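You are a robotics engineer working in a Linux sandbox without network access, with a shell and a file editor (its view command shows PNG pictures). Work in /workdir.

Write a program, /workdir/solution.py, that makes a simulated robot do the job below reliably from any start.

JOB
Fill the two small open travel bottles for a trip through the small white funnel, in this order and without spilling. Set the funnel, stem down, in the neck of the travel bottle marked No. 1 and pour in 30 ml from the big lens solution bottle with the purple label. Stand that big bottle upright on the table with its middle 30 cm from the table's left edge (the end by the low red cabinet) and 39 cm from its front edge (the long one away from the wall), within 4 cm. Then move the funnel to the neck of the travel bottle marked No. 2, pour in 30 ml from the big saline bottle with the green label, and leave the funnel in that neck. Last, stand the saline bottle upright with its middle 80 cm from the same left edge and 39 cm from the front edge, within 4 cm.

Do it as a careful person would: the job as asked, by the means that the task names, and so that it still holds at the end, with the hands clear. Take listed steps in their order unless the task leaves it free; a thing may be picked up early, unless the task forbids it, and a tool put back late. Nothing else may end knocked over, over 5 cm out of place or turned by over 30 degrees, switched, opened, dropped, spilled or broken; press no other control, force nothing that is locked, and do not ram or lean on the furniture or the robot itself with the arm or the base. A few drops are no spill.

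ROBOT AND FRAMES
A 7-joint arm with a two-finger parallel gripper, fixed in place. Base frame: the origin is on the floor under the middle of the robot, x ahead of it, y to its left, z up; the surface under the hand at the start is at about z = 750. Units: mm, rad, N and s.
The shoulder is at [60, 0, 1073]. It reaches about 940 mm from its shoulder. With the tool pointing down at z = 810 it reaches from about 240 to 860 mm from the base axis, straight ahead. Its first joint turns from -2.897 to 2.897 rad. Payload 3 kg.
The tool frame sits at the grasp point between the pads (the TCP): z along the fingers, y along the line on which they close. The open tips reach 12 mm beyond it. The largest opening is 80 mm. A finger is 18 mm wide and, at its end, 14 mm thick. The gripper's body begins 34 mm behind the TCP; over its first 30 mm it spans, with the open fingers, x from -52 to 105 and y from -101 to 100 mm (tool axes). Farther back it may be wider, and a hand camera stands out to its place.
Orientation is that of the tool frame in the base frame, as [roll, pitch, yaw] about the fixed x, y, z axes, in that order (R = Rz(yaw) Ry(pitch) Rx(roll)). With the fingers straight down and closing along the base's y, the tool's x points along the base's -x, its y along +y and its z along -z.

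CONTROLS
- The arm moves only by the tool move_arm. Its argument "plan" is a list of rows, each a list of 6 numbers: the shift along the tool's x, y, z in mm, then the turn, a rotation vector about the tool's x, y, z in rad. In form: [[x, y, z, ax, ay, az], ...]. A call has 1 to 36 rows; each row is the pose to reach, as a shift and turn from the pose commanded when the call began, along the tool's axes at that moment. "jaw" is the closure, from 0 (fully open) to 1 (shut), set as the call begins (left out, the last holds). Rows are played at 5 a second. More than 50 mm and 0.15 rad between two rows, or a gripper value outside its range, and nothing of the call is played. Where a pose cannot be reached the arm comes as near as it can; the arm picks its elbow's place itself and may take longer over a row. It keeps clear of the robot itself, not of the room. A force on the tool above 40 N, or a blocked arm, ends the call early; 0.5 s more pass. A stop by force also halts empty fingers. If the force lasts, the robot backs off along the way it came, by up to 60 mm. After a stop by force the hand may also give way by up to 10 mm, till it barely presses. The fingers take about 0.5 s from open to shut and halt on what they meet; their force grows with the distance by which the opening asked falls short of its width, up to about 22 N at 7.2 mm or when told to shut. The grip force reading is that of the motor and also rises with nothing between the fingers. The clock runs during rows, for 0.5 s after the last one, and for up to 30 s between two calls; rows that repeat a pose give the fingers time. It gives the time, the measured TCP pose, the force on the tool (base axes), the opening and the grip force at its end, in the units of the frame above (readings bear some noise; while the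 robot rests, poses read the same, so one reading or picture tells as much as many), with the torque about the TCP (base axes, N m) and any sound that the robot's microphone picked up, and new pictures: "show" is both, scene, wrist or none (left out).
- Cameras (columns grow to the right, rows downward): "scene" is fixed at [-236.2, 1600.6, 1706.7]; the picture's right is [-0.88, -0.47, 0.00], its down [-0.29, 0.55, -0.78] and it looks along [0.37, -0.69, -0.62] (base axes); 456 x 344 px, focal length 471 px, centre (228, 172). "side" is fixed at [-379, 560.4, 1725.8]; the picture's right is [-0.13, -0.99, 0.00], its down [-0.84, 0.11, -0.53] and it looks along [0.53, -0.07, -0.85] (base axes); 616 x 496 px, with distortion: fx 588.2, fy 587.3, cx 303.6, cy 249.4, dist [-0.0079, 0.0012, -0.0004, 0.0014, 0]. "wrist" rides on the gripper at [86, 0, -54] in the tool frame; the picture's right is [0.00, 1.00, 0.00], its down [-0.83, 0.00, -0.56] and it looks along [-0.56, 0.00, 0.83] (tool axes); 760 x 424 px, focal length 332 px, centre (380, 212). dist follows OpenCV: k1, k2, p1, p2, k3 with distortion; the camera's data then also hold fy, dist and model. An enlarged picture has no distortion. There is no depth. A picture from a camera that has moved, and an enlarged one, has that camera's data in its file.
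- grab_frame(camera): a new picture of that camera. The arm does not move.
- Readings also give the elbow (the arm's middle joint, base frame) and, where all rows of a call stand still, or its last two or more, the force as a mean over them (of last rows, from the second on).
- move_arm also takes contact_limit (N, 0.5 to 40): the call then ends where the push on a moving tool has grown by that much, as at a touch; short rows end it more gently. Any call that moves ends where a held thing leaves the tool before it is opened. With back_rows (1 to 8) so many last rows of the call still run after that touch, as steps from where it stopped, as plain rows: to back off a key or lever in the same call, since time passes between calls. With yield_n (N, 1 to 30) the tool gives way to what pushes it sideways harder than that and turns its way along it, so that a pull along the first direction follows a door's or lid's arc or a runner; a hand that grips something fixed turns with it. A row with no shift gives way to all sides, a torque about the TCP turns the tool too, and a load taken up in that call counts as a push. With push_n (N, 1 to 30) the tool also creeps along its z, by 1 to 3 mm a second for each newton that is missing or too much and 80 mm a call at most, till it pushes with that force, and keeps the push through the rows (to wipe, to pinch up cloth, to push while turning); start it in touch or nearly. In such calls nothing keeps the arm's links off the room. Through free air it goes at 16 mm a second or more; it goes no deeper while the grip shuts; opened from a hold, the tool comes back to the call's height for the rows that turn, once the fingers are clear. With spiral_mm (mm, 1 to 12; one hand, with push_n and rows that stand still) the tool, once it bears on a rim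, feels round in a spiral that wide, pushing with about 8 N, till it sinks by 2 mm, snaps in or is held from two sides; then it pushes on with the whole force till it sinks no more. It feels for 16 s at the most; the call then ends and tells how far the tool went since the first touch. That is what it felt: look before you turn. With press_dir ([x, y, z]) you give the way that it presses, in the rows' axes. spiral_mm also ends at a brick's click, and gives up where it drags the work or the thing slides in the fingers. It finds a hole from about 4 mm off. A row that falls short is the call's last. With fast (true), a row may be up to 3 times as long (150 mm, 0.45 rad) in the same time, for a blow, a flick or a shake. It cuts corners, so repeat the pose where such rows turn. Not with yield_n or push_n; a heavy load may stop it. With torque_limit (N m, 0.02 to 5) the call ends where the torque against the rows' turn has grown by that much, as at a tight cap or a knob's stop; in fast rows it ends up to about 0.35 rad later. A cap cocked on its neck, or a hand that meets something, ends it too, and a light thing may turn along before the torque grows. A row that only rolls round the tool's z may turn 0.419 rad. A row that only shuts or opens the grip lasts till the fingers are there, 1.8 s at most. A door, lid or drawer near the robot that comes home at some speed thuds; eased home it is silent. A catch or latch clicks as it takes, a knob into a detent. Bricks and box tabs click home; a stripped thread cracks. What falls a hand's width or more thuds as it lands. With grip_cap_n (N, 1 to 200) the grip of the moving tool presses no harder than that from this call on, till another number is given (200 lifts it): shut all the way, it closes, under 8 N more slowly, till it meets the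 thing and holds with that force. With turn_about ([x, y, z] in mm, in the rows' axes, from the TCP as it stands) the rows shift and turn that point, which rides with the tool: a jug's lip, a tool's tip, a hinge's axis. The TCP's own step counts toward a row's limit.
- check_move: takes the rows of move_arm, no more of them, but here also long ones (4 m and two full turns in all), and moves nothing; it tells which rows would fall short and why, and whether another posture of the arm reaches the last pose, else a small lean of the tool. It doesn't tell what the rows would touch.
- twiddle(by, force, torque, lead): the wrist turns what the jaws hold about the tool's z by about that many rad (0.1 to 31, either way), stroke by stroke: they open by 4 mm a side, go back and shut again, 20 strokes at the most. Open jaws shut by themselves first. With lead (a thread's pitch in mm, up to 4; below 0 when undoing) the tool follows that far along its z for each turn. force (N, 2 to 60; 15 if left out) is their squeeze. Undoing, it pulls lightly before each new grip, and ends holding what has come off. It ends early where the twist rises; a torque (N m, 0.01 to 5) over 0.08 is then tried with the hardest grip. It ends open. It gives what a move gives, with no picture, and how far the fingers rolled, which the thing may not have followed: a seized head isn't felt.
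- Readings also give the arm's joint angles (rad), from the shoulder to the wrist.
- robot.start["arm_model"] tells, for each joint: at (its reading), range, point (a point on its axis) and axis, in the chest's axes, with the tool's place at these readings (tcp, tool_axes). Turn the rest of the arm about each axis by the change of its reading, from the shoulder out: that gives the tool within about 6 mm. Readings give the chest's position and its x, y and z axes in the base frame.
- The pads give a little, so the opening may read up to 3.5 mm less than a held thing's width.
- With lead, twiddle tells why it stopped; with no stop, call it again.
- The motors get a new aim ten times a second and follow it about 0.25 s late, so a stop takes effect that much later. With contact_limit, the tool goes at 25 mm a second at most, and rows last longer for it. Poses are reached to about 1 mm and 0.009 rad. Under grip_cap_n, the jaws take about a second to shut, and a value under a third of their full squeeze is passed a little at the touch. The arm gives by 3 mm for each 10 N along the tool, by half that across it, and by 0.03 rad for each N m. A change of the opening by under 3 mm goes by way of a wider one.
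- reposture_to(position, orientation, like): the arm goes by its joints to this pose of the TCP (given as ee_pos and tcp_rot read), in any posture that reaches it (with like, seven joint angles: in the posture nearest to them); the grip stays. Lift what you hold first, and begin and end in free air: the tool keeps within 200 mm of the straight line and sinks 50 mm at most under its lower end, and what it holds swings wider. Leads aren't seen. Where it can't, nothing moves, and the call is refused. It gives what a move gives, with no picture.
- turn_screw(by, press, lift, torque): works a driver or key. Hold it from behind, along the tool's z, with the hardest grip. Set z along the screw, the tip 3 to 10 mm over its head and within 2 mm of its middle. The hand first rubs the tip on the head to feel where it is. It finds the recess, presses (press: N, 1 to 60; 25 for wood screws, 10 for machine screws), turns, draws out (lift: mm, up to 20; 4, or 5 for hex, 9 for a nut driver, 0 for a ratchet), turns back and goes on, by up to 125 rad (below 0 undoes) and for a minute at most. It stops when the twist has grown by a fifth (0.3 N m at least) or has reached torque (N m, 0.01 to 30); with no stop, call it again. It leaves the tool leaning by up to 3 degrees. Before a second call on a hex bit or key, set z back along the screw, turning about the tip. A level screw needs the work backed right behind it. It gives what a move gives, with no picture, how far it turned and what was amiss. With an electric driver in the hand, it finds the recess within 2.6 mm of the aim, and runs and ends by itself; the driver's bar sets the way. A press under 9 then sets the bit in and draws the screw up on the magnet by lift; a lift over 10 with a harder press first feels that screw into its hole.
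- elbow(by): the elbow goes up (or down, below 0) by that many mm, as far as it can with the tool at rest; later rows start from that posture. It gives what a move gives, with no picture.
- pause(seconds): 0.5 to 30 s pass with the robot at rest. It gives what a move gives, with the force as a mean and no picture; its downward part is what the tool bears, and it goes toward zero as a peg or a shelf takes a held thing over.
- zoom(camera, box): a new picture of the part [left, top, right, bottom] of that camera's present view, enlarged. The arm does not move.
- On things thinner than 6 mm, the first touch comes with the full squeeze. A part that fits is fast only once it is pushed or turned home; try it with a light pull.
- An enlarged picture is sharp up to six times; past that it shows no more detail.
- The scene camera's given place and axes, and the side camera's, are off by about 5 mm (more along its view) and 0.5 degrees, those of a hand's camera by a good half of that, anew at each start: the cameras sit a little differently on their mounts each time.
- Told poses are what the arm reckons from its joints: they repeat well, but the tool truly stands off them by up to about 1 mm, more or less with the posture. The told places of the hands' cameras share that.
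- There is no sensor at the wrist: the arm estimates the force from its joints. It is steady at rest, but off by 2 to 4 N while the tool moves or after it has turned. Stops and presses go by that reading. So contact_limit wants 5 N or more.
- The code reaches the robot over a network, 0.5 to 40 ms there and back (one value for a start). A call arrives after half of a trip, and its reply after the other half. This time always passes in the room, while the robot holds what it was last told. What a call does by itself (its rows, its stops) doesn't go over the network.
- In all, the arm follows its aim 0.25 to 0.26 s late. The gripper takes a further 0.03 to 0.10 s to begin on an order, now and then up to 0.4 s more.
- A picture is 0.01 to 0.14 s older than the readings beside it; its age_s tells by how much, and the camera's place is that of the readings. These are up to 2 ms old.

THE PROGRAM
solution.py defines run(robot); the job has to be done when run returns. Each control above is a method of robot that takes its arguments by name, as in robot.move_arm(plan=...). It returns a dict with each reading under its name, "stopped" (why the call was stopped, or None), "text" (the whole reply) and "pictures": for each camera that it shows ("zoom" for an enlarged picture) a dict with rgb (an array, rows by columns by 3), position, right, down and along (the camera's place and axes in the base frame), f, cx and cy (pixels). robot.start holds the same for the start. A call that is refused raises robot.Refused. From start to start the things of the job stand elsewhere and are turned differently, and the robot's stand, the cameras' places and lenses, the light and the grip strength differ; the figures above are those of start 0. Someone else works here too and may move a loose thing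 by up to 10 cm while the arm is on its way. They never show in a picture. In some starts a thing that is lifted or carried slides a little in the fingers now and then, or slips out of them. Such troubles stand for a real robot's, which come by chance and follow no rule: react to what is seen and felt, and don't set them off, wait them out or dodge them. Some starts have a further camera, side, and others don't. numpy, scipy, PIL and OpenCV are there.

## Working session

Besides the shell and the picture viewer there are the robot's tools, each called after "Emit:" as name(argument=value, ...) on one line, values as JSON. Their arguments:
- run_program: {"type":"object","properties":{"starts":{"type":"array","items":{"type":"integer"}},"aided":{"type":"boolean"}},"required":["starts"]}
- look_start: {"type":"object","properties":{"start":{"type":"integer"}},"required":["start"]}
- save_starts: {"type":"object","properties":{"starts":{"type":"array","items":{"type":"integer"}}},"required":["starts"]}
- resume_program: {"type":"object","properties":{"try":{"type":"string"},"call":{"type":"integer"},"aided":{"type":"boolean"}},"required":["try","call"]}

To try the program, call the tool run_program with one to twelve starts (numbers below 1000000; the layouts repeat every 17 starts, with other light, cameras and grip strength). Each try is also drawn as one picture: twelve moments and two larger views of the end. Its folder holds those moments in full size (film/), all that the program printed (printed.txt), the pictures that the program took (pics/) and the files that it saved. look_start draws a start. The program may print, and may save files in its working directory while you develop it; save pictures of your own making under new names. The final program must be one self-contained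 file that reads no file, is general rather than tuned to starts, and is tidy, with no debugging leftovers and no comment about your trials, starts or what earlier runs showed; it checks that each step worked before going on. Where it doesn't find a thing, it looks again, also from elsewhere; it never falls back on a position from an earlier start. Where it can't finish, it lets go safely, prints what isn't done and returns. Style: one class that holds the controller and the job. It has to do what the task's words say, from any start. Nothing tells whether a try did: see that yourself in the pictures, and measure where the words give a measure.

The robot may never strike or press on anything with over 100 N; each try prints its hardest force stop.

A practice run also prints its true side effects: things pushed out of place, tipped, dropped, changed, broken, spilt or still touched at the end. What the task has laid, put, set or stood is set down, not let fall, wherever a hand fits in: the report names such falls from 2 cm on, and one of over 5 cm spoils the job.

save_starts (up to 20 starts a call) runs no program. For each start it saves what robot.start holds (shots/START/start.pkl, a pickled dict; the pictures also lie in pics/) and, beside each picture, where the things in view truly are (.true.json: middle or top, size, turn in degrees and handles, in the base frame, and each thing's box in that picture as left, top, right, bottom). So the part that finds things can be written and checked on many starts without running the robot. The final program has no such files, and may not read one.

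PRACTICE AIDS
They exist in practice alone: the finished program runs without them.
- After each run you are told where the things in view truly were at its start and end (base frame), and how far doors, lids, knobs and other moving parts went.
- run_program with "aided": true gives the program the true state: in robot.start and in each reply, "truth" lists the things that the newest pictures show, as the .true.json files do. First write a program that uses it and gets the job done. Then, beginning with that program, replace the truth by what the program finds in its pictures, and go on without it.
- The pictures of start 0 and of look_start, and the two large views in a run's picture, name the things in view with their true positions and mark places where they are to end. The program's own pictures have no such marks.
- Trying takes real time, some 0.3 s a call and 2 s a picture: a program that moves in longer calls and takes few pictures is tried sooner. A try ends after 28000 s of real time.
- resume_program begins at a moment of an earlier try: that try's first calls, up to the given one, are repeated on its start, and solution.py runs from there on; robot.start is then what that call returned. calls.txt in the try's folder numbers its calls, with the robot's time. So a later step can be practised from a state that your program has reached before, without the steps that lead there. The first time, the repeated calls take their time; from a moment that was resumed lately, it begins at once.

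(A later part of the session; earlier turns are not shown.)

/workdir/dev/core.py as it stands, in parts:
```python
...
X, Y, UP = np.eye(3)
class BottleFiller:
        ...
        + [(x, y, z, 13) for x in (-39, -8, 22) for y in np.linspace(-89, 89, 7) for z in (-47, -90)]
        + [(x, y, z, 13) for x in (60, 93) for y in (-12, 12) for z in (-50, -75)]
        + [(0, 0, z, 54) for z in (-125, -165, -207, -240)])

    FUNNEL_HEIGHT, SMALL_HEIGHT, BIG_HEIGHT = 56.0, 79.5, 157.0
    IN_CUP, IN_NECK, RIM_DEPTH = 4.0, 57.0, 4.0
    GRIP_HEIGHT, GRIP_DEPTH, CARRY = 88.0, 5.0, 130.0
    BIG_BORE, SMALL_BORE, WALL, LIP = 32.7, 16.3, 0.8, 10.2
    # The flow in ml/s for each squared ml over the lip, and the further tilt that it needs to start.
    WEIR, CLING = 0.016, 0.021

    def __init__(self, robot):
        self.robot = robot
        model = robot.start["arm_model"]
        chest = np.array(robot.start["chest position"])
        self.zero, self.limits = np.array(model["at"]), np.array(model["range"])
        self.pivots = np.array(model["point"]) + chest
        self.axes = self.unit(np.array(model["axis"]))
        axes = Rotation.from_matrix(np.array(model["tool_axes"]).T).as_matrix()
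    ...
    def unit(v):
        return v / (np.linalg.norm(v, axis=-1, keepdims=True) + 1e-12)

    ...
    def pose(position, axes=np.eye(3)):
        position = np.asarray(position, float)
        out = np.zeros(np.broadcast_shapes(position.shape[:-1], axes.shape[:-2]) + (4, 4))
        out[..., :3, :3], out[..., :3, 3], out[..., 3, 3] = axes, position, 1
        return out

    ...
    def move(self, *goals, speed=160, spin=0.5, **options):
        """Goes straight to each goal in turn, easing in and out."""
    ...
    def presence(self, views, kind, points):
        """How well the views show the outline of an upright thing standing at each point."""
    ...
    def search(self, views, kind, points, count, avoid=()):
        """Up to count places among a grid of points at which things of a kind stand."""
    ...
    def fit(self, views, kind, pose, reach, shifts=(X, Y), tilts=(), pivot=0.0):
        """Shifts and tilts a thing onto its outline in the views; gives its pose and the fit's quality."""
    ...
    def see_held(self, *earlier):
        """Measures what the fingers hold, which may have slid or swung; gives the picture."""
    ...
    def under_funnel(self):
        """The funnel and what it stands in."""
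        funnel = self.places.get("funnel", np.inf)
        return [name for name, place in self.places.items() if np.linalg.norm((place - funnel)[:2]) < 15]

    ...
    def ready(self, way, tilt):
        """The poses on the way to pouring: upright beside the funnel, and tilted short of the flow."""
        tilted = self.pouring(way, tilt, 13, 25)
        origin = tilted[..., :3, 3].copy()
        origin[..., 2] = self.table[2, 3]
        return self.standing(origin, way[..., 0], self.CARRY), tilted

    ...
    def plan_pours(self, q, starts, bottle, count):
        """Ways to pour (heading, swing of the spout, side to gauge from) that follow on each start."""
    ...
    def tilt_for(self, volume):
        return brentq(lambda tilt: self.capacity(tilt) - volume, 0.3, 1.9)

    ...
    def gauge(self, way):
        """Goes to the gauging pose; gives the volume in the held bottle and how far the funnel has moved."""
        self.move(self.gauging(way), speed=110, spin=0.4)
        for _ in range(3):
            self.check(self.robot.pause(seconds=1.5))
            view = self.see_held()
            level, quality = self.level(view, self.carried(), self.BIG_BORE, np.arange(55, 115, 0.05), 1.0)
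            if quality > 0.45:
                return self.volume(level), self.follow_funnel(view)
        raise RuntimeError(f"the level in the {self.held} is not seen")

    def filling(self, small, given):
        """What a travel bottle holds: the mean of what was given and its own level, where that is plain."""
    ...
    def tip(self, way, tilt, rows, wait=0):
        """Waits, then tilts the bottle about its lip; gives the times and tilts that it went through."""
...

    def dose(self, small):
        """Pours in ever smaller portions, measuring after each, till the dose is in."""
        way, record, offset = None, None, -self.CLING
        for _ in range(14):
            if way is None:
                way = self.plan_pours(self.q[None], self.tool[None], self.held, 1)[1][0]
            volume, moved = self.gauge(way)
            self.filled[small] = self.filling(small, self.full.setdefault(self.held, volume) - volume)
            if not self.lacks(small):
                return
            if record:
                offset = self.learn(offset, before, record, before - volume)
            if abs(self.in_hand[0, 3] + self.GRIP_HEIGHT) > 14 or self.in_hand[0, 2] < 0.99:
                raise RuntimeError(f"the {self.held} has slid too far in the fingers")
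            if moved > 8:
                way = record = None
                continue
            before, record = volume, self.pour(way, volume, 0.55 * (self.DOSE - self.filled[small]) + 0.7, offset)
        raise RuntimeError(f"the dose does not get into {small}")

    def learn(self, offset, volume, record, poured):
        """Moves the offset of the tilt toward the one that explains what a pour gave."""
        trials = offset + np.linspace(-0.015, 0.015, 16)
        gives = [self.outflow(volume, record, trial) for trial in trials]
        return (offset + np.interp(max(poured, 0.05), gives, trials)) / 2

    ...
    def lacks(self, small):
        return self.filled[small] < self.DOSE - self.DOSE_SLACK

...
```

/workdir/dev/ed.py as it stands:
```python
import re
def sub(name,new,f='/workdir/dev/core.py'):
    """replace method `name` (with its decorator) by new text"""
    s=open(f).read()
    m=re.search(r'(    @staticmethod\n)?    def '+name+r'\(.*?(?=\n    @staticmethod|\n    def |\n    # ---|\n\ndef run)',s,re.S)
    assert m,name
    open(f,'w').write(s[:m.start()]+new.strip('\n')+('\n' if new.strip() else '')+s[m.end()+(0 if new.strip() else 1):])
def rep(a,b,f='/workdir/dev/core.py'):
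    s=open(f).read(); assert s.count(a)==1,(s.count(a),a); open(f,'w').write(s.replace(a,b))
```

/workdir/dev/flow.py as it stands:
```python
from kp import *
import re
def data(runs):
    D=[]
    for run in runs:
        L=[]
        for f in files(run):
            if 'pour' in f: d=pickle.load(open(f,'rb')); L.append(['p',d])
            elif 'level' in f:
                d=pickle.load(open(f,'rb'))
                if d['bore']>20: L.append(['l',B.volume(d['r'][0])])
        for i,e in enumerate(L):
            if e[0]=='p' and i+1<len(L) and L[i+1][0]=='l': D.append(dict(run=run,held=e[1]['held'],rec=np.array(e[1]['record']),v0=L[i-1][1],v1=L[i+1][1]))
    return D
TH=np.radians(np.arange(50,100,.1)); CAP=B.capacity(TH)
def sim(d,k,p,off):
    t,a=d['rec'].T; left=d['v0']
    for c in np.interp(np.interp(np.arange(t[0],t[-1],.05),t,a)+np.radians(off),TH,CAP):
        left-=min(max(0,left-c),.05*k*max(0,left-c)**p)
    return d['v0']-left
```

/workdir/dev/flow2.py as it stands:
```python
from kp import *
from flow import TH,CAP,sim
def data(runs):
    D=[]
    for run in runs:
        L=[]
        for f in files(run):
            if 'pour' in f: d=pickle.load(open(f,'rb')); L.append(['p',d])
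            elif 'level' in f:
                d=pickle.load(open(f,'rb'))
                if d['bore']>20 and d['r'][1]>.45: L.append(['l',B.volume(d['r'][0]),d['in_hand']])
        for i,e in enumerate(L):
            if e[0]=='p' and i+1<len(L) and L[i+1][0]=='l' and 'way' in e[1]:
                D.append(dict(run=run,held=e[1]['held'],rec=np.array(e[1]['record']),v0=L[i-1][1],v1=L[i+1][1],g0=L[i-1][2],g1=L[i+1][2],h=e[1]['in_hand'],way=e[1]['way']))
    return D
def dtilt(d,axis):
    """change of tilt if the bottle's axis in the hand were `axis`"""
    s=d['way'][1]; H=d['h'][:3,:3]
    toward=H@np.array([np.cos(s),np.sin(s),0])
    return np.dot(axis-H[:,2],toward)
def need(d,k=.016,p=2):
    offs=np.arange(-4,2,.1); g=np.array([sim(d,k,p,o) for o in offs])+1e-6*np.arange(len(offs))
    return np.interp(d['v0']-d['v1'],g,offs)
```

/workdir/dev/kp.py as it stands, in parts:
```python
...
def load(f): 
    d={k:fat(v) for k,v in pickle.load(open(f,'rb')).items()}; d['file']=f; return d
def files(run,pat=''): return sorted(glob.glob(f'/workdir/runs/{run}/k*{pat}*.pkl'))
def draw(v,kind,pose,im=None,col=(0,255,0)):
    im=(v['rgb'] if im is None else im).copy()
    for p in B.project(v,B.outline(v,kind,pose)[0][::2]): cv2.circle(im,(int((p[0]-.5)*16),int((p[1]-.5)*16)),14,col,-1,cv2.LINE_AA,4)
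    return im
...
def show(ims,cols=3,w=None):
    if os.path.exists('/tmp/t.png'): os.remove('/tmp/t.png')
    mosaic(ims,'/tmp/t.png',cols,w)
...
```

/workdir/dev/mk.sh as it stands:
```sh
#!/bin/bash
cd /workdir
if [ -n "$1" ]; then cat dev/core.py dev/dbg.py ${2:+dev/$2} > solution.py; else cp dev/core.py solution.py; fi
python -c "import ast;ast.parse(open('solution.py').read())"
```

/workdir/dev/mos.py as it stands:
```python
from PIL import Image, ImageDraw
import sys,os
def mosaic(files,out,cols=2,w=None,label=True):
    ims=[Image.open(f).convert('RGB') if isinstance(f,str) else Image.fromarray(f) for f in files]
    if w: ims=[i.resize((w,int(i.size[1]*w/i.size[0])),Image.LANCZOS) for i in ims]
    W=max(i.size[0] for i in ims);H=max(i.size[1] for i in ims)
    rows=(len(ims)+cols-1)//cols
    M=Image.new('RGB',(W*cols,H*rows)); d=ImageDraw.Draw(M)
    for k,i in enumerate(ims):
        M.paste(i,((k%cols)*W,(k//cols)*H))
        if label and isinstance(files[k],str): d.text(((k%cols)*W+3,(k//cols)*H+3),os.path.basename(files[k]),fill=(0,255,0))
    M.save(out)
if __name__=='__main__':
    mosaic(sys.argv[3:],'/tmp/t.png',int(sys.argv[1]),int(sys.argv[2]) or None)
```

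View /tmp/t.png

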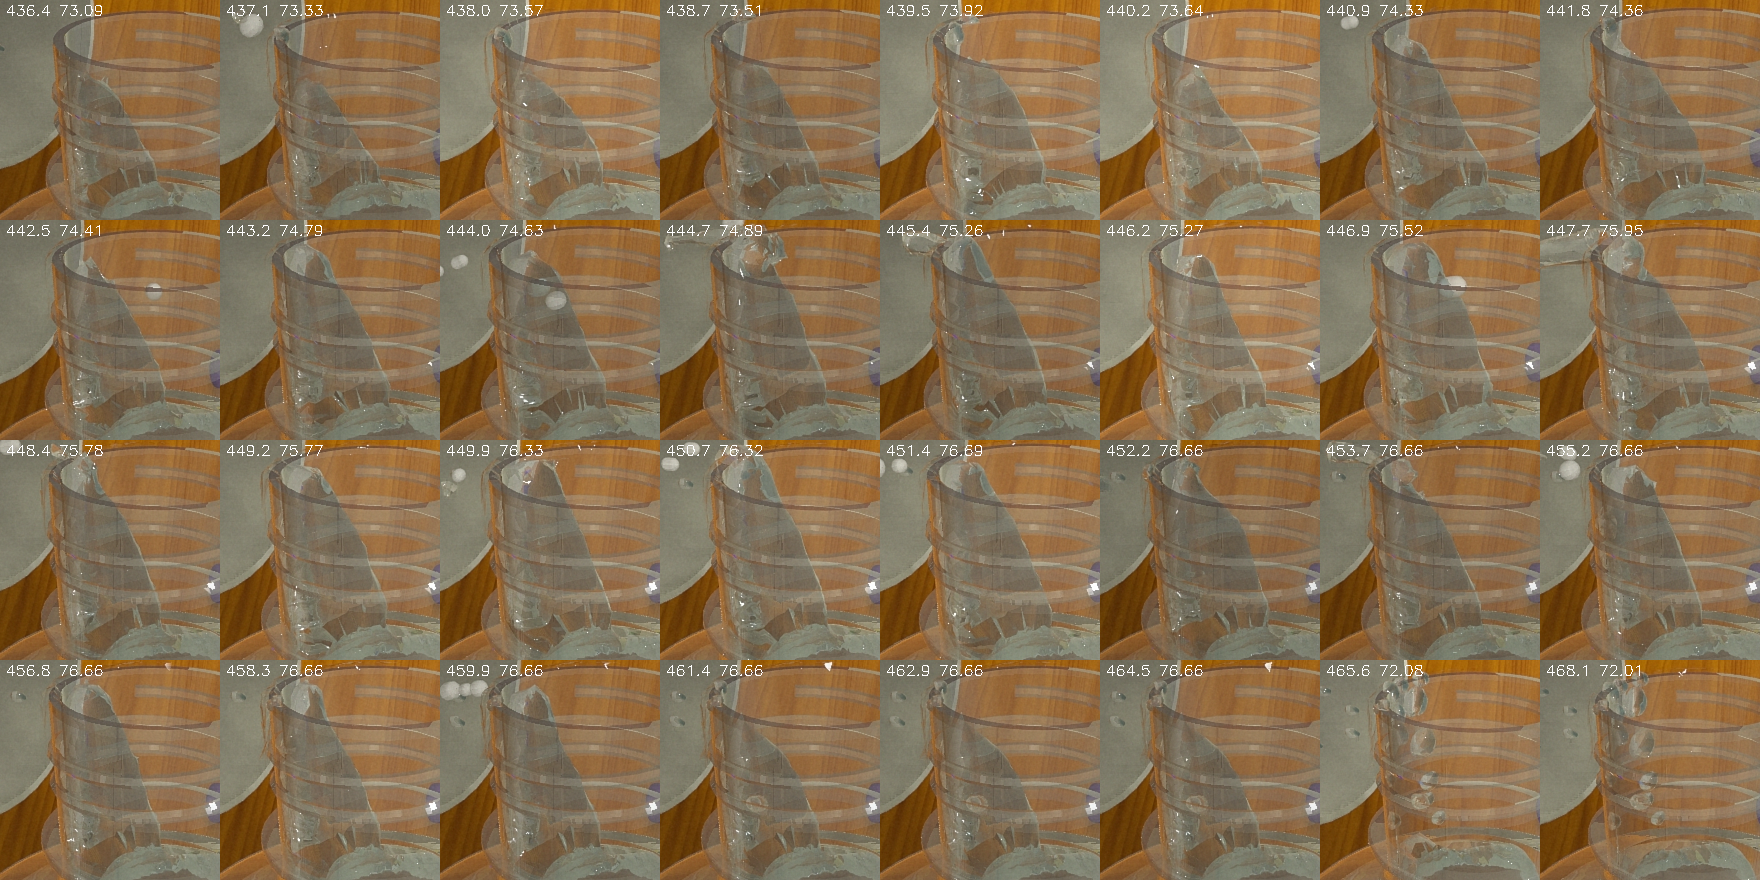

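```bash
cd /workdir; cat > dev/flow3.py <<'E'
from flow2 import *
D=pickle.load(open('/tmp/D.pkl','rb'))
dg=np.degrees
for d in D:
    sw=[dg(x[2,2]) for x in (d['g0'],d['h'],d['g1'])]
    d['calm']=abs(sw[1]-sw[2])<1.2; d['got']=d['v0']-d['v1']; d['key']=(d['run'],d['held'])
keys=sorted({d['key'] for d in D})
N=260
def prep(mode):
    A=np.zeros((len(D),N))
    for i,d in enumerate(D):
        t,a=d['rec'].T; ax=d['h'][:3,2].copy()
        if mode>=1: ax[1]=0
        if mode>=2 and abs(dg(d['g0'][2,2]-d['h'][2,2]))<1.2: ax[2]=(d['g0'][2,2]+d['h'][2,2])/2 if mode==2 else d['g0'][2,2]
        A[i]=np.interp(t[0]+.05*np.arange(N),np.r_[t,t[-1]+1],np.r_[a,a[-1]-.06])+dtilt(d,B.unit(ax))
    return A
V0=np.array([d['v0'] for d in D]); GOT=np.array([d['got'] for d in D]); K=np.array([keys.index(d['key']) for d in D]); CALM=np.array([d['calm'] for d in D])
def run(A,off,k,p,tau,V0=V0,gain=1):
    left=V0.copy(); a=A[:,0].copy()
    for j in range(A.shape[1]):
        a+=(A[:,j]-a)*(1-np.exp(-.05/max(tau,1e-3)))
        e=np.maximum(0,V0-(V0-left)*gain-np.interp(a+np.radians(off),TH,CAP)); left-=.05*np.minimum(30,k*(e/10)**p)
    return V0-left
E
dev/py <<'E'
from flow3 import *
print(B.tilt_for(348.2)*57.296,B.tilt_for(324.2)*57.296)
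for mode in (0,1,2,3):
  A=prep(mode)
  for free in ((),(0,),(0,1),(0,1,2),(0,1,2,3)):
    base=np.array([1.6,2,0.01,1.])
    def res(x):
        P=base.copy(); P[list(free)]=x[len(keys):]
        m=run(A,x[K],*P[:3],gain=P[3]); return ((m-GOT)/(1+.0*GOT))[CALM]
    r=least_squares(res,np.r_[np.full(len(keys),-1.3),np.array([1.6,2,.3,1])[list(free)]],loss='soft_l1',f_scale=1.5,max_nfev=25)
    o=r.x[:len(keys)]
    print(mode,free,r.x[len(keys):],'rms %.2f'%np.sqrt((r.fun**2).mean()),'max %.1f'%r.fun.max(),'%.1f'%r.fun.min(),'off lens %.2f+-%.2f saline %.2f+-%.2f'%(o[::2].mean(),o[::2].std(),o[1::2].mean(),o[1::2].std()))
E
```

```text
72.4729024723857 75.02419151861741
0 () [] rms 1.34 max 4.5 -4.5 off lens -1.44+-0.17 saline -1.06+-0.27
0 (0,) [1.14] rms 1.31 max 4.3 -4.4 off lens -1.29+-0.17 saline -0.87+-0.28
0 (0, 1) [3.08 0.91] rms 1.27 max 3.9 -4.4 off lens -1.76+-0.16 saline -1.43+-0.30
0 (0, 1, 2) [3.77 0.92 0.32] rms 1.23 max 3.4 -4.7 off lens -1.78+-0.16 saline -1.48+-0.27
0 (0, 1, 2, 3) [4.03 0.81 0.39 1.06] rms 1.21 max 3.6 -4.4 off lens -1.78+-0.16 saline -1.46+-0.28
1 () [] rms 1.52 max 9.6 -3.9 off lens -1.52+-0.16 saline -1.18+-0.29
1 (0,) [1.14] rms 1.47 max 8.3 -4.6 off lens -1.38+-0.16 saline -0.99+-0.29
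1 (0, 1) [3.22 0.83] rms 1.45 max 9.4 -3.5 off lens -1.89+-0.16 saline -1.59+-0.31
1 (0, 1, 2) [3.7  0.82 0.26] rms 1.46 max 10.4 -3.2 off lens -1.90+-0.16 saline -1.63+-0.29
1 (0, 1, 2, 3) [3.91 0.79 0.35 1.06] rms 1.44 max 9.7 -3.6 off lens -1.86+-0.16 saline -1.57+-0.30
2 () [] rms 1.60 max 10.0 -3.7 off lens -1.51+-0.16 saline -1.17+-0.29
2 (0,) [1.15] rms 1.55 max 9.0 -4.0 off lens -1.38+-0.17 saline -0.99+-0.30
2 (0, 1) [3.27 0.8 ] rms 1.51 max 10.0 -3.6 off lens -1.89+-0.17 saline -1.60+-0.31
2 (0, 1, 2) [3.91 0.72 0.28] rms 1.52 max 10.7 -2.9 off lens -1.92+-0.16 saline -1.66+-0.30
2 (0, 1, 2, 3) [3.98 0.76 0.35 1.04] rms 1.51 max 10.5 -3.2 off lens -1.88+-0.16 saline -1.60+-0.30
3 () [] rms 1.83 max 10.2 -5.7 off lens -1.51+-0.18 saline -1.18+-0.32
3 (0,) [0.93] rms 1.72 max 8.5 -5.4 off lens -1.28+-0.19 saline -0.86+-0.33
3 (0, 1) [3.13 0.69] rms 1.68 max 10.5 -4.2 off lens -1.89+-0.19 saline -1.58+-0.36
3 (0, 1, 2) [3.56 0.67 0.26] rms 1.68 max 10.5 -3.9 off lens -1.90+-0.18 saline -1.62+-0.34
3 (0, 1, 2, 3) [3.71 0.68 0.33 1.04] rms 1.68 max 10.3 -3.8 off lens -1.87+-0.18 saline -1.58+-0.34
```

```bash
cd /workdir; dev/py <<'E'
from flow3 import *
A=prep(0)
offs=np.arange(-3,-.3,.02)
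import itertools
def evaluate(k,p,tau,o0,s0,sn,rel,verbose=False):
    M=np.array([run(A,o,k,p,tau) for o in offs]).T
    out=[]
    for key in keys:
        w=np.exp(-.5*((offs-o0)/s0)**2)
        for n,i in enumerate([i for i,d in enumerate(D) if d['key']==key]):
            w/=w.sum(); pred=w@M[i]; out.append((pred,GOT[i],D[i]['rec'][6,0]-D[i]['rec'][4,0],V0[i]-np.interp(A[i].max()+np.radians(w@offs),TH,CAP),CALM[i],n,i))
            w=w*(1+((M[i]-GOT[i])/(sn+rel*M[i]))**2/4)**-2.5/(sn+rel*M[i])
    return np.array(out)
for P in ((1.6,2,.01,-1.25),(3.1,.9,.01,-1.6),(3.8,.9,.32,-1.62),(3.6,1,.3,-1.6),(2.5,1.5,.3,-1.4)):
    O=evaluate(*P,.3,1.,.05); sm=(O[:,5]>0)&(O[:,4]>0); e=O[sm,1]-O[sm,0]
    print(P,'rms %.2f mean %.2f'%(e.std(),e.mean()),np.sort(e)[-6:])
O=evaluate(3.6,1,.3,-1.6,.3,1.,.05); O=O[O[:,0]<6.5]
for r in O[np.argsort(O[:,2])]: print('%.1f/%.1f h%.1f e%.0f%s'%(r[1],r[0],r[2],r[3],'' if r[4] else '*'),end=' | ')
E
```

```text
(1.6, 2, 0.01, -1.25) rms 1.64 mean -0.26 [2.54 2.79 2.9  3.27 4.68 5.91]
(3.1, 0.9, 0.01, -1.6) rms 1.54 mean -0.14 [2.49 2.49 3.05 3.15 4.53 5.48]
(3.8, 0.9, 0.32, -1.62) rms 1.51 mean 0.14 [2.43 2.78 3.29 3.45 4.64 5.67]
(3.6, 1, 0.3, -1.6) rms 1.51 mean 0.13 [2.46 2.81 3.32 3.32 4.68 5.73]
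(2.5, 1.5, 0.3, -1.4) rms 1.52 mean 0.14 [2.65 2.84 2.87 3.44 4.67 5.82]
3.1/2.1 h0.5 e14 | 2.4/2.4 h0.5 e15 | 2.1/1.9 h0.5 e13 | 3.7/3.9 h0.5 e20 | 2.0/1.9 h0.5 e13 | 1.6/1.3 h0.7 e8 | 2.8/2.3 h0.7 e12 | 1.0/1.3 h0.7 e8 | 3.9/2.6 h0.7 e13 | 3.8/3.8 h0.7 e17 | 2.6/0.9 h0.7 e6 | 1.4/2.0 h0.7 e10 | -1.3/0.6 h0.7 e5 | 2.4/2.0 h0.8 e10 | 1.6/2.3 h0.8 e11 | 0.5/2.7 h0.8 e11* | 5.5/5.0 h0.9 e17 | 1.8/1.8 h0.9 e9 | 2.8/3.4 h0.9 e13 | 3.7/4.6 h0.9 e17* | 0.8/1.8 h0.9 e8 | 2.5/2.9 h0.9 e12 | 3.3/2.6 h1.0 e10 | 3.1/1.1 h1.0 e5 | 4.1/3.3 h1.1 e11 | 1.8/2.8 h1.1 e10 | 0.6/0.9 h1.1 e4 | 2.5/2.7 h1.1 e9 | 2.0/4.3 h1.1 e14 | 4.2/1.9 h1.1 e7 | 6.1/5.5 h1.1 e16 | 1.0/1.7 h1.2 e6 | 4.2/4.7 h1.2 e15 | 3.9/3.7 h1.2 e12 | 1.0/2.4 h1.2 e8 | 1.6/1.8 h1.2 e7 | 3.1/5.0 h1.3 e14 | 0.7/1.1 h1.3 e4 | 3.4/1.9 h1.3 e6 | 4.1/4.2 h1.5 e11 | 1.8/1.9 h1.5 e6 | 2.0/3.9 h1.5 e10 | 3.5/3.3 h1.5 e9 | 7.5/4.1 h1.5 e11 | 5.3/5.6 h1.5 e14 | 3.7/3.2 h1.5 e9 | 0.6/2.8 h1.6 e7 | 2.0/2.5 h1.6 e7 | 5.9/4.5 h1.6 e11 | 0.6/1.4 h1.7 e4 | 2.1/5.0 h1.7 e12 | 6.5/4.1 h1.7 e10 | 1.0/1.7 h1.7 e4 | 6.9/5.1 h1.7 e12 | 1.6/2.6 h1.7 e7 | 1.3/2.2 h1.7 e6 | 4.8/4.2 h1.7 e10 | 1.6/1.6 h1.8 e4 | 3.9/3.6 h1.8 e8 | 6.7/6.4 h1.8 e14 | 1.3/3.1 h1.8 e7 | 6.1/5.4 h1.9 e11 | 1.4/1.3 h1.9 e3 | 2.1/2.8 h1.9 e6 | -0.3/1.6 h1.9 e4 | 4.4/2.9 h2.0 e6 | 5.6/5.5 h2.0 e11 | 9.6/6.1 h2.1 e12* | 0.5/1.2 h2.1 e3 | 1.8/4.3 h2.1 e9 | 1.1/0.9 h2.1 e2 | 2.3/1.4 h2.1 e3 | 10.5/4.8 h2.3 e9 | 7.9/5.6 h2.3 e10 | 5.3/4.6 h2.3 e9 | 7.8/2.8 h2.4 e5* | 1.1/1.8 h2.4 e4 | 2.7/1.7 h2.6 e3 | 1.3/1.4 h2.7 e3 | 7.2/4.4 h2.7 e8 | 4.3/1.0 h2.9 e2 | 9.5/6.2 h2.9 e10* | 7.7/5.7 h2.9 e9 | 2.0/1.1 h3.8 e2 | 1.9/1.5 h4.5 e2 | 8.3/6.5 h7.0 e7* | 2.3/1.9 h7.0 e2 | 
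```

```bash
cd /workdir
dev/py <<'E'
from flow3 import *
A=prep(0)
offs=np.arange(-3,-.3,.02)
def evaluate(k,p,tau,o0,s0,sn,rel,forget):
    M=np.array([run(A,o,k,p,tau) for o in offs]).T
    out=[]
    for key in keys:
        c=((offs-o0)/s0)**2
        for n,i in enumerate([i for i,d in enumerate(D) if d['key']==key]):
            j=c.argmin(); pred=M[i,j]; out.append((pred,GOT[i],D[i]['rec'][6,0]-D[i]['rec'][4,0],0,CALM[i],n,i))
            c=forget*c+((M[i]-GOT[i])/(sn+rel*GOT[i]))**2
    return np.array(out)
for k,o in ((2.5,-1.5),(2.8,-1.55),(3.1,-1.6),(3.4,-1.65)):
  for forget in (1,.6):
    O=evaluate(k,1,.01,o,.3,1.,.05,forget); sm=(O[:,5]>0)&(O[:,4]>0); e=O[:,1]-O[:,0]; sh=sm&(O[:,2]<1.15); f=O[:,5]==0
    print(k,forget,'rms %.2f mean %.2f'%(e[sm].std(),e[sm].mean()),'short %.2f %.2f'%(e[sh].std(),e[sh].mean()),'first %.2f %.2f'%(e[f].std(),e[f].mean()),np.sort(e[sm])[-4:])
E
grep -n -B12 -A3 "not to be seen" runs/022_start36/log.txt runs/020_start28/log.txt | cut -c1-200 | grep -v "File\|\^\^"
```

```text
2.5 1 rms 1.73 mean 0.07 short 1.00 -0.29 first 3.30 0.13 [4.58 5.6  5.67 5.68]
2.5 0.6 rms 1.82 mean 0.16 short 1.01 -0.21 first 3.30 0.13 [4.58 6.13 6.37 6.66]
2.8 1 rms 1.72 mean 0.04 short 1.01 -0.36 first 3.22 0.08 [4.6  5.14 5.78 5.81]
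2.8 0.6 rms 1.83 mean 0.15 short 1.02 -0.26 first 3.22 0.08 [4.81 6.29 6.3  6.51]
3.1 1 rms 1.74 mean 0.03 short 1.02 -0.41 first 3.17 -0.02 [4.72 4.9  5.84 6.01]
3.1 0.6 rms 1.85 mean 0.14 short 1.03 -0.30 first 3.17 -0.02 [4.94 5.97 6.52 6.73]
3.4 1 rms 1.77 mean 0.00 short 1.05 -0.46 first 3.11 0.21 [4.58 4.91 6.07 6.09]
3.4 0.6 rms 1.87 mean 0.12 short 1.04 -0.32 first 3.11 0.21 [4.91 5.55 6.61 6.89]
runs/022_start36/log.txt-112-[117 186s] fit small 1 q 0.51 moved [ 2.6 -2.5  0. ] tilt 0.0 | err [-0.7  0.9  0. ] 0
runs/022_start36/log.txt-113-[117 186s] level 0.91 q 0.02 -> -0.1
runs/022_start36/log.txt-114-[117 186s] FILL 1.4 given 1.4
runs/022_start36/log.txt-115-[117 186s] pour [  0. -60.] 1.0 vol 289.0 amount 16.4 offset -1.20
runs/022_start36/log.txt-116-[120 197s] held big q 84 84 84 83 66 78 33 25 grip [-88.5   0.4   5.4] swing 0.1 d 0.9 tilt 71.3 | err [0.1 0.4 0.1] 71
runs/022_start36/log.txt-117-[122 205s] SETBACK Traceback (most recent call last):
runs/022_start36/log.txt-119-    r=super().pour(way,volume,amount,offset); s.keep('pour',record=r,volume=volume,way=way); s.robot.say('  rec',' '.join('%.1f:%.1f'%(t-r[0][0],np.degrees(a)) for t,a in 
runs/022_start36/log.txt-121-    if self.follow_funnel(self.see_held()) > 8:
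runs/022_start36/log.txt:124:    raise RuntimeError("the funnel is not to be seen in the bottle's neck")
runs/022_start36/log.txt:125:RuntimeError: the funnel is not to be seen in the bottle's neck
runs/022_start36/log.txt-126-
runs/022_start36/log.txt-127-[124 206s] held big q 72 72 71 70 59 72 40 54 grip [-88.8  -0.1   6.1] swing -0.3 d 1.0 tilt 0.6 | err [ 0.3  0.5 -0.7] 0
runs/022_start36/log.txt-128-[124 206s] best stand the lens solution bottle down 114 feasible 31 min 0.74
--
runs/020_start28/log.txt-311-[431 634s] fit small 1 q 0.54 moved [ 4.1 -0.9  0. ] tilt 0.0 | err [-1.4 -0.3  0.7] 0
runs/020_start28/log.txt-312-[431 634s] level 33.47 q 0.48 -> 27.1
runs/020_start28/log.txt-313-[431 634s] FILL 27.0 given 26.8
runs/020_start28/log.txt-314-[431 634s] pour [30. 45.] 1.0 vol 263.8 amount 2.4 offset -1.37
runs/020_start28/log.txt-315-[434 647s] held big q 77 78 77 77 61 61 grip [-89.3  -0.5   5.1] swing 0.3 d 1.4 tilt 73.4 | err [-1.1 -0.1 -0.1] 73
runs/020_start28/log.txt-316-[436 655s] SETBACK Traceback (most recent call last):
runs/020_start28/log.txt-318-    r=super().pour(way,volume,amount,offset); s.keep('pour',record=r,volume=volume,way=way); s.robot.say('  rec',' '.join('%.1f:%.1f'%(t-r[0][0],np.degrees(a)) for t,a in 
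runs/020_start28/log.txt-320-    if self.follow_funnel(self.see_held()) > 8:
runs/020_start28/log.txt:323:    raise RuntimeError("the funnel is not to be seen in the bottle's neck")
runs/020_start28/log.txt:324:RuntimeError: the funnel is not to be seen in the bottle's neck
runs/020_start28/log.txt-325-
runs/020_start28/log.txt-326-[437 656s] best stand the lens solution bottle at its place 120 feasible 2 min 4.17
runs/020_start28/log.txt-327-[439 660s] held big q 73 75 74 74 58 54 grip [-93.3   0.1   3.2] swing 1.5 d 4.4 tilt 1.6 | err [-1.3 -0.6 -0.6] 1
```

```bash
cd /workdir; dev/py <<'E'
from kp import *
ims=[]
for run,n in (('022_start36',120),('020_start28',434)):
    for f in files(run,'fit_big'):
        d=pickle.load(open(f,'rb'))
        if d['n']==n:
            d=load(f); B.places=dict(d['places']); B.held=d['held']; v=d['view']
            ticks=np.arange(-135,136,3); grid=B.places['funnel']+np.stack(np.broadcast_arrays(ticks,ticks[:,None],0),-1)
            sc=B.presence([v],'funnel',grid); print(sc.max(),np.unravel_index(sc.argmax(),sc.shape),sc[43:48,43:48])
            p,q=B.fit([v],'funnel',B.pose(B.places['funnel']),5); print(q,p[:3,3]-B.places['funnel'],[t['centre'] for t in d['truth'] if 'funnel' in t['name']],B.places['funnel']+28*UP)
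            ims.append(draw(v,'funnel',B.pose(B.places['funnel'])))
            ims.append(np.repeat(np.clip(v['blue']*150,0,255).astype(np.uint8)[...,None],3,2))
show(ims,2)
E
sed -n 100,113p runs/022_start36/log.txt | cut -c1-180
```

```text
0.2884512124238191 (np.int64(44), np.int64(46)) [[ 0.09  0.13  0.28  0.25  0.12]
 [ 0.07  0.16  0.28  0.29  0.18]
 [ 0.05  0.11  0.15  0.15  0.05]
 [ 0.05  0.09  0.03  0.01  0.02]
 [-0.01  0.03 -0.    0.03 -0.01]]
0.7653913946565369 [ 1.95 -3.8   0.  ] [[328.0, 508.0, 833.0]] [324.58 511.03 835.02]
0.2539220513968632 (np.int64(45), np.int64(46)) [[-0.05  0.01  0.12  0.12  0.04]
 [ 0.04  0.03  0.1   0.23  0.16]
 [ 0.06  0.08  0.13  0.25  0.2 ]
 [ 0.13  0.11  0.12  0.22  0.1 ]
 [ 0.08  0.08  0.09  0.09  0.06]]
0.642208957872263 [3.19 0.57 0.  ] [[188.0, 687.0, 833.0]] [182.6  687.39 835.67]
[104 162s] best stand the lens solution bottle at its place 798 feasible 190 min 1.44
[106 169s] fit big 1 q 0.77 moved [ 0.5 -0.2  0. ] tilt 0.0 | err [-0.   0.5  0.5] 0
[108 172s] fit big 1 q 0.68 moved [-0.2 -0.1  0. ] tilt 0.0 | err [-0.2  0.4  0.5] 0
[110 174s] fit big 1 q 0.81 moved [ 0.1 -0.   0. ] tilt 0.0 | err [-0.1  0.4  0.5] 0
[111 176s] grip 0 66.4 22.6 at [209.5 780.9 837.9] [-1.1, 1.3, -0.7]
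[113 180s] held big q 72 72 72 70 60 50 52 54 grip [-88.1  -0.    5.9] swing -0.4 d 0.4 tilt 0.4 | err [ 0.2  0.2 -0.4] 0
[113 180s] best pour from the lens solution bottle 53 feasible 53 min 0.04
[113 180s] best pour from the lens solution bottle 53 feasible 41 min 0.07
[116 186s] held big q 82 81 82 76 70 68 53 53 grip [-87.9   0.    5.9] swing -0.4 d 0.2 tilt 9.7 | err [ 0.3  0.3 -0.6] 10
[116 186s] level 86.34 q 0.83 -> 289.0
[116 186s] fit funnel 1 q 0.76 moved [0.2 2.6 0. ] tilt 0.0 | err [-3.4  3.   2. ] 0
[116 186s] fit funnel 1 q 0.76 moved [0. 0. 0.] tilt 0.0 | err [-3.4  3.   2. ] 0
[117 186s] fit small 1 q 0.51 moved [ 2.6 -2.5  0. ] tilt 0.0 | err [-0.7  0.9  0. ] 0
[117 186s] level 0.91 q 0.02 -> -0.1
```

View /tmp/t.png

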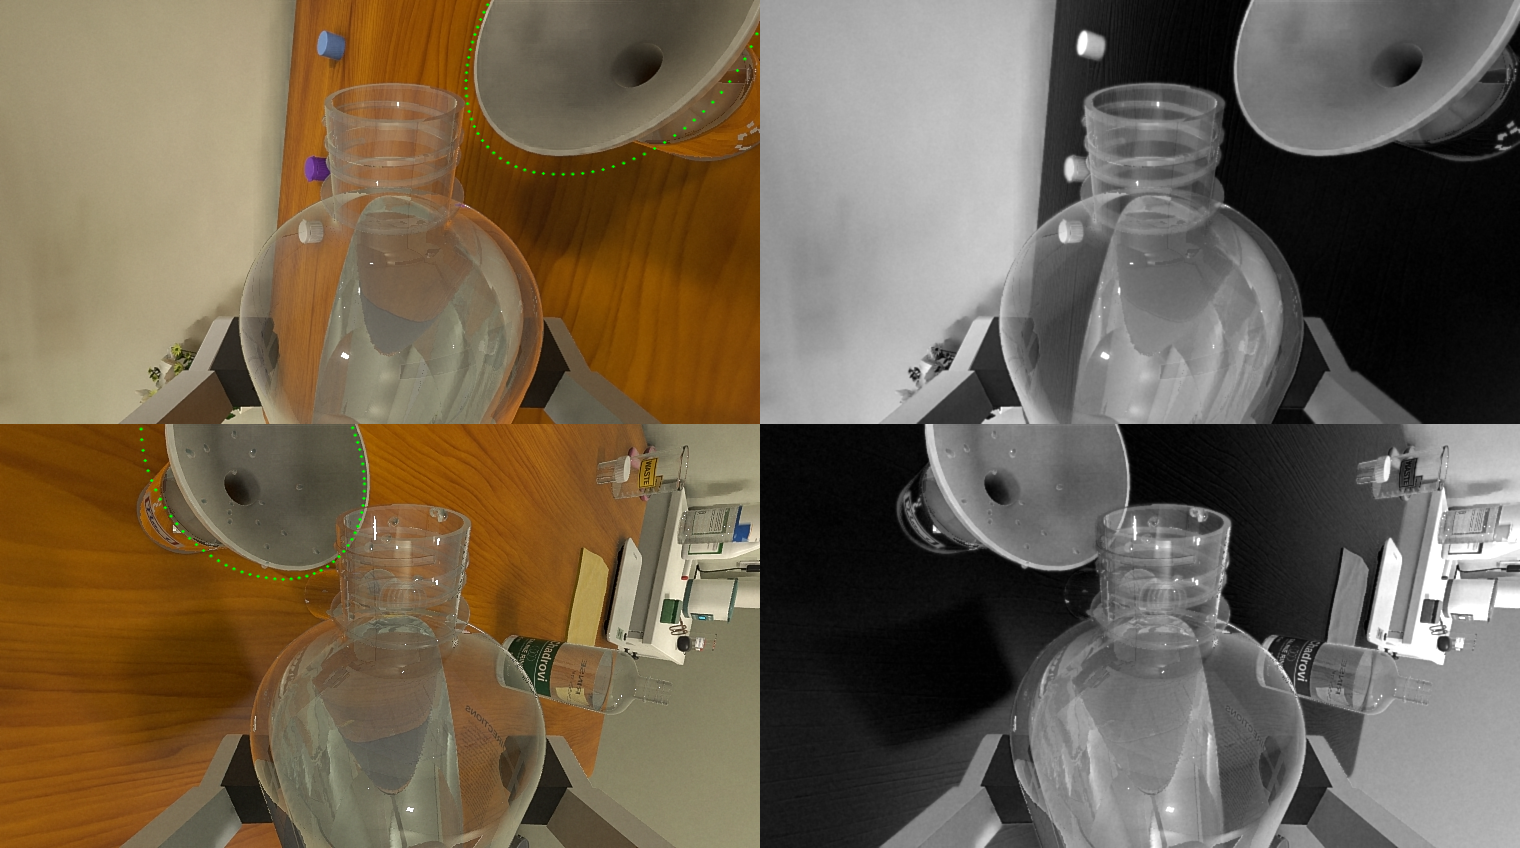

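```bash
cd /workdir; cp dev/core.py dev/core_v3.py; dev/py <<'E'
from ed import *
rep('''    # The flow in ml/s for each squared ml over the lip, and the further tilt that it needs to start.
    WEIR, CLING = 0.016, 0.021
''','''    # The share of the liquid above the lip that runs out in a second, and the further tilt that it needs to start.
    RUNOFF, CLING = 0.27, 0.027
''')
sub('outflow','''
    def outflow(self, volume, record, cling):
        """What runs over the lip during a record of times and tilts."""
        left, (times, tilts) = volume, np.array(record).T
        tilts = np.interp(np.arange(times[0], times[-1], 0.05), times, tilts)
        for capacity in self.capacity(np.subtract.outer(tilts, cling)):
            left = left - 0.05 * self.RUNOFF * np.maximum(0, left - capacity)
        return volume - left
''')
sub('pour','''
    def pour(self, way, volume, amount, cling):
        """Dips the bottle briefly, so that about that amount runs out; gives the times and tilts."""
        brink = self.tilt_for(volume) + cling
        upright, tilted = self.ready(way, brink - 0.145)
        self.move(upright, speed=110)
        try:
            self.move(tilted, speed=60, spin=0.3)
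            if self.follow_funnel(self.see_held(), 0) > 8:
                raise RuntimeError("the funnel has moved")
            record = self.tip(way, brink - 0.035, 8)
            record += self.tip(way, self.tilt_for(volume - min(22, 2 + 4.5 * amount)) + cling, 5)
            now, tilt = record[-1]
            waits = np.linspace(0, 1.5 * amount, 5)
            poured = [self.outflow(volume, record + [(end, tilt), (end + 0.6, tilt - 0.08)], cling)
                      for end in now + 0.3 + 0.2 * waits]
            record += self.tip(way, tilt - 0.08, 3, int(np.interp(amount, poured, waits)))
        finally:
            upright, tilted = self.ready(way, brink - 0.145)
            self.move(tilted, speed=12, spin=0.1)
            self.move(upright, speed=60, spin=0.35)
        return record
''')
sub('dose','''
    def dose(self, small):
        """Pours in ever smaller portions, measuring after each and learning the brink, till the dose is in."""
        way, record, before = None, None, None
        clings = self.CLING + np.linspace(-0.03, 0.03, 41)
        misfit = ((clings - self.CLING) / 0.006) ** 2
        for _ in range(14):
            if way is None:
                way = self.plan_pours(self.q[None], self.tool[None], self.held, 1)[1][0]
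            volume, moved = self.gauge(way)
            self.filled[small] = self.filling(small, self.full.setdefault(self.held, volume) - volume)
            if not self.lacks(small):
                return
            if abs(self.in_hand[0, 3] + self.GRIP_HEIGHT) > 14 or self.in_hand[0, 2] < 0.99:
                raise RuntimeError(f"the {self.held} has slid too far in the fingers")
            if record:
                poured = before - volume
                misfit = 0.8 * misfit + ((self.outflow(before, record, clings) - poured) / (1 + poured / 20)) ** 2
            if moved > 8:
                way = record = None
                continue
            amount = 0.52 * (self.DOSE - self.filled[small]) + 0.7
            before, record = volume, self.pour(way, volume, amount, clings[misfit.argmin()])
        raise RuntimeError(f"the dose does not get into {small}")
''')
sub('learn','')
sub('follow_funnel','''
    def follow_funnel(self, view, slack):
        """Gives how far from its place the funnel is seen; beyond the slack, moves the place and its bottle's."""
        place, ticks = self.places["funnel"], np.arange(-135, 136, 3)
        grid = place + np.stack(np.broadcast_arrays(ticks, ticks[:, None], 0), -1)
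        fits = [self.fit([view], "funnel", self.pose(guess), 5)
                for guess in [place] + self.search([view], "funnel", grid, 1)]
        pose, quality = max(fits, key=lambda entry: entry[1])
        if quality < 0.5:
            raise RuntimeError("the funnel is not to be seen in the bottle's neck")
        shift = pose[:3, 3] - place
        if np.linalg.norm(shift) > slack:
            self.places.update({name: self.places[name] + shift for name in self.under_funnel()})
        return np.linalg.norm(shift)
''')
rep('return self.volume(level), self.follow_funnel(view)','return self.volume(level), self.follow_funnel(view, 8)')
E
grep -n "WEIR\|learn\|offset)" dev/core.py | head; dev/mk.sh d
```

```text
1017:        keys = [self.standing(place, headings, *offset) for offset in ((80, 100), (0, 48), (0, 0), (self.CARRY, 0))]
1180:        """Pours in ever smaller portions, measuring after each and learning the brink, till the dose is in."""
```

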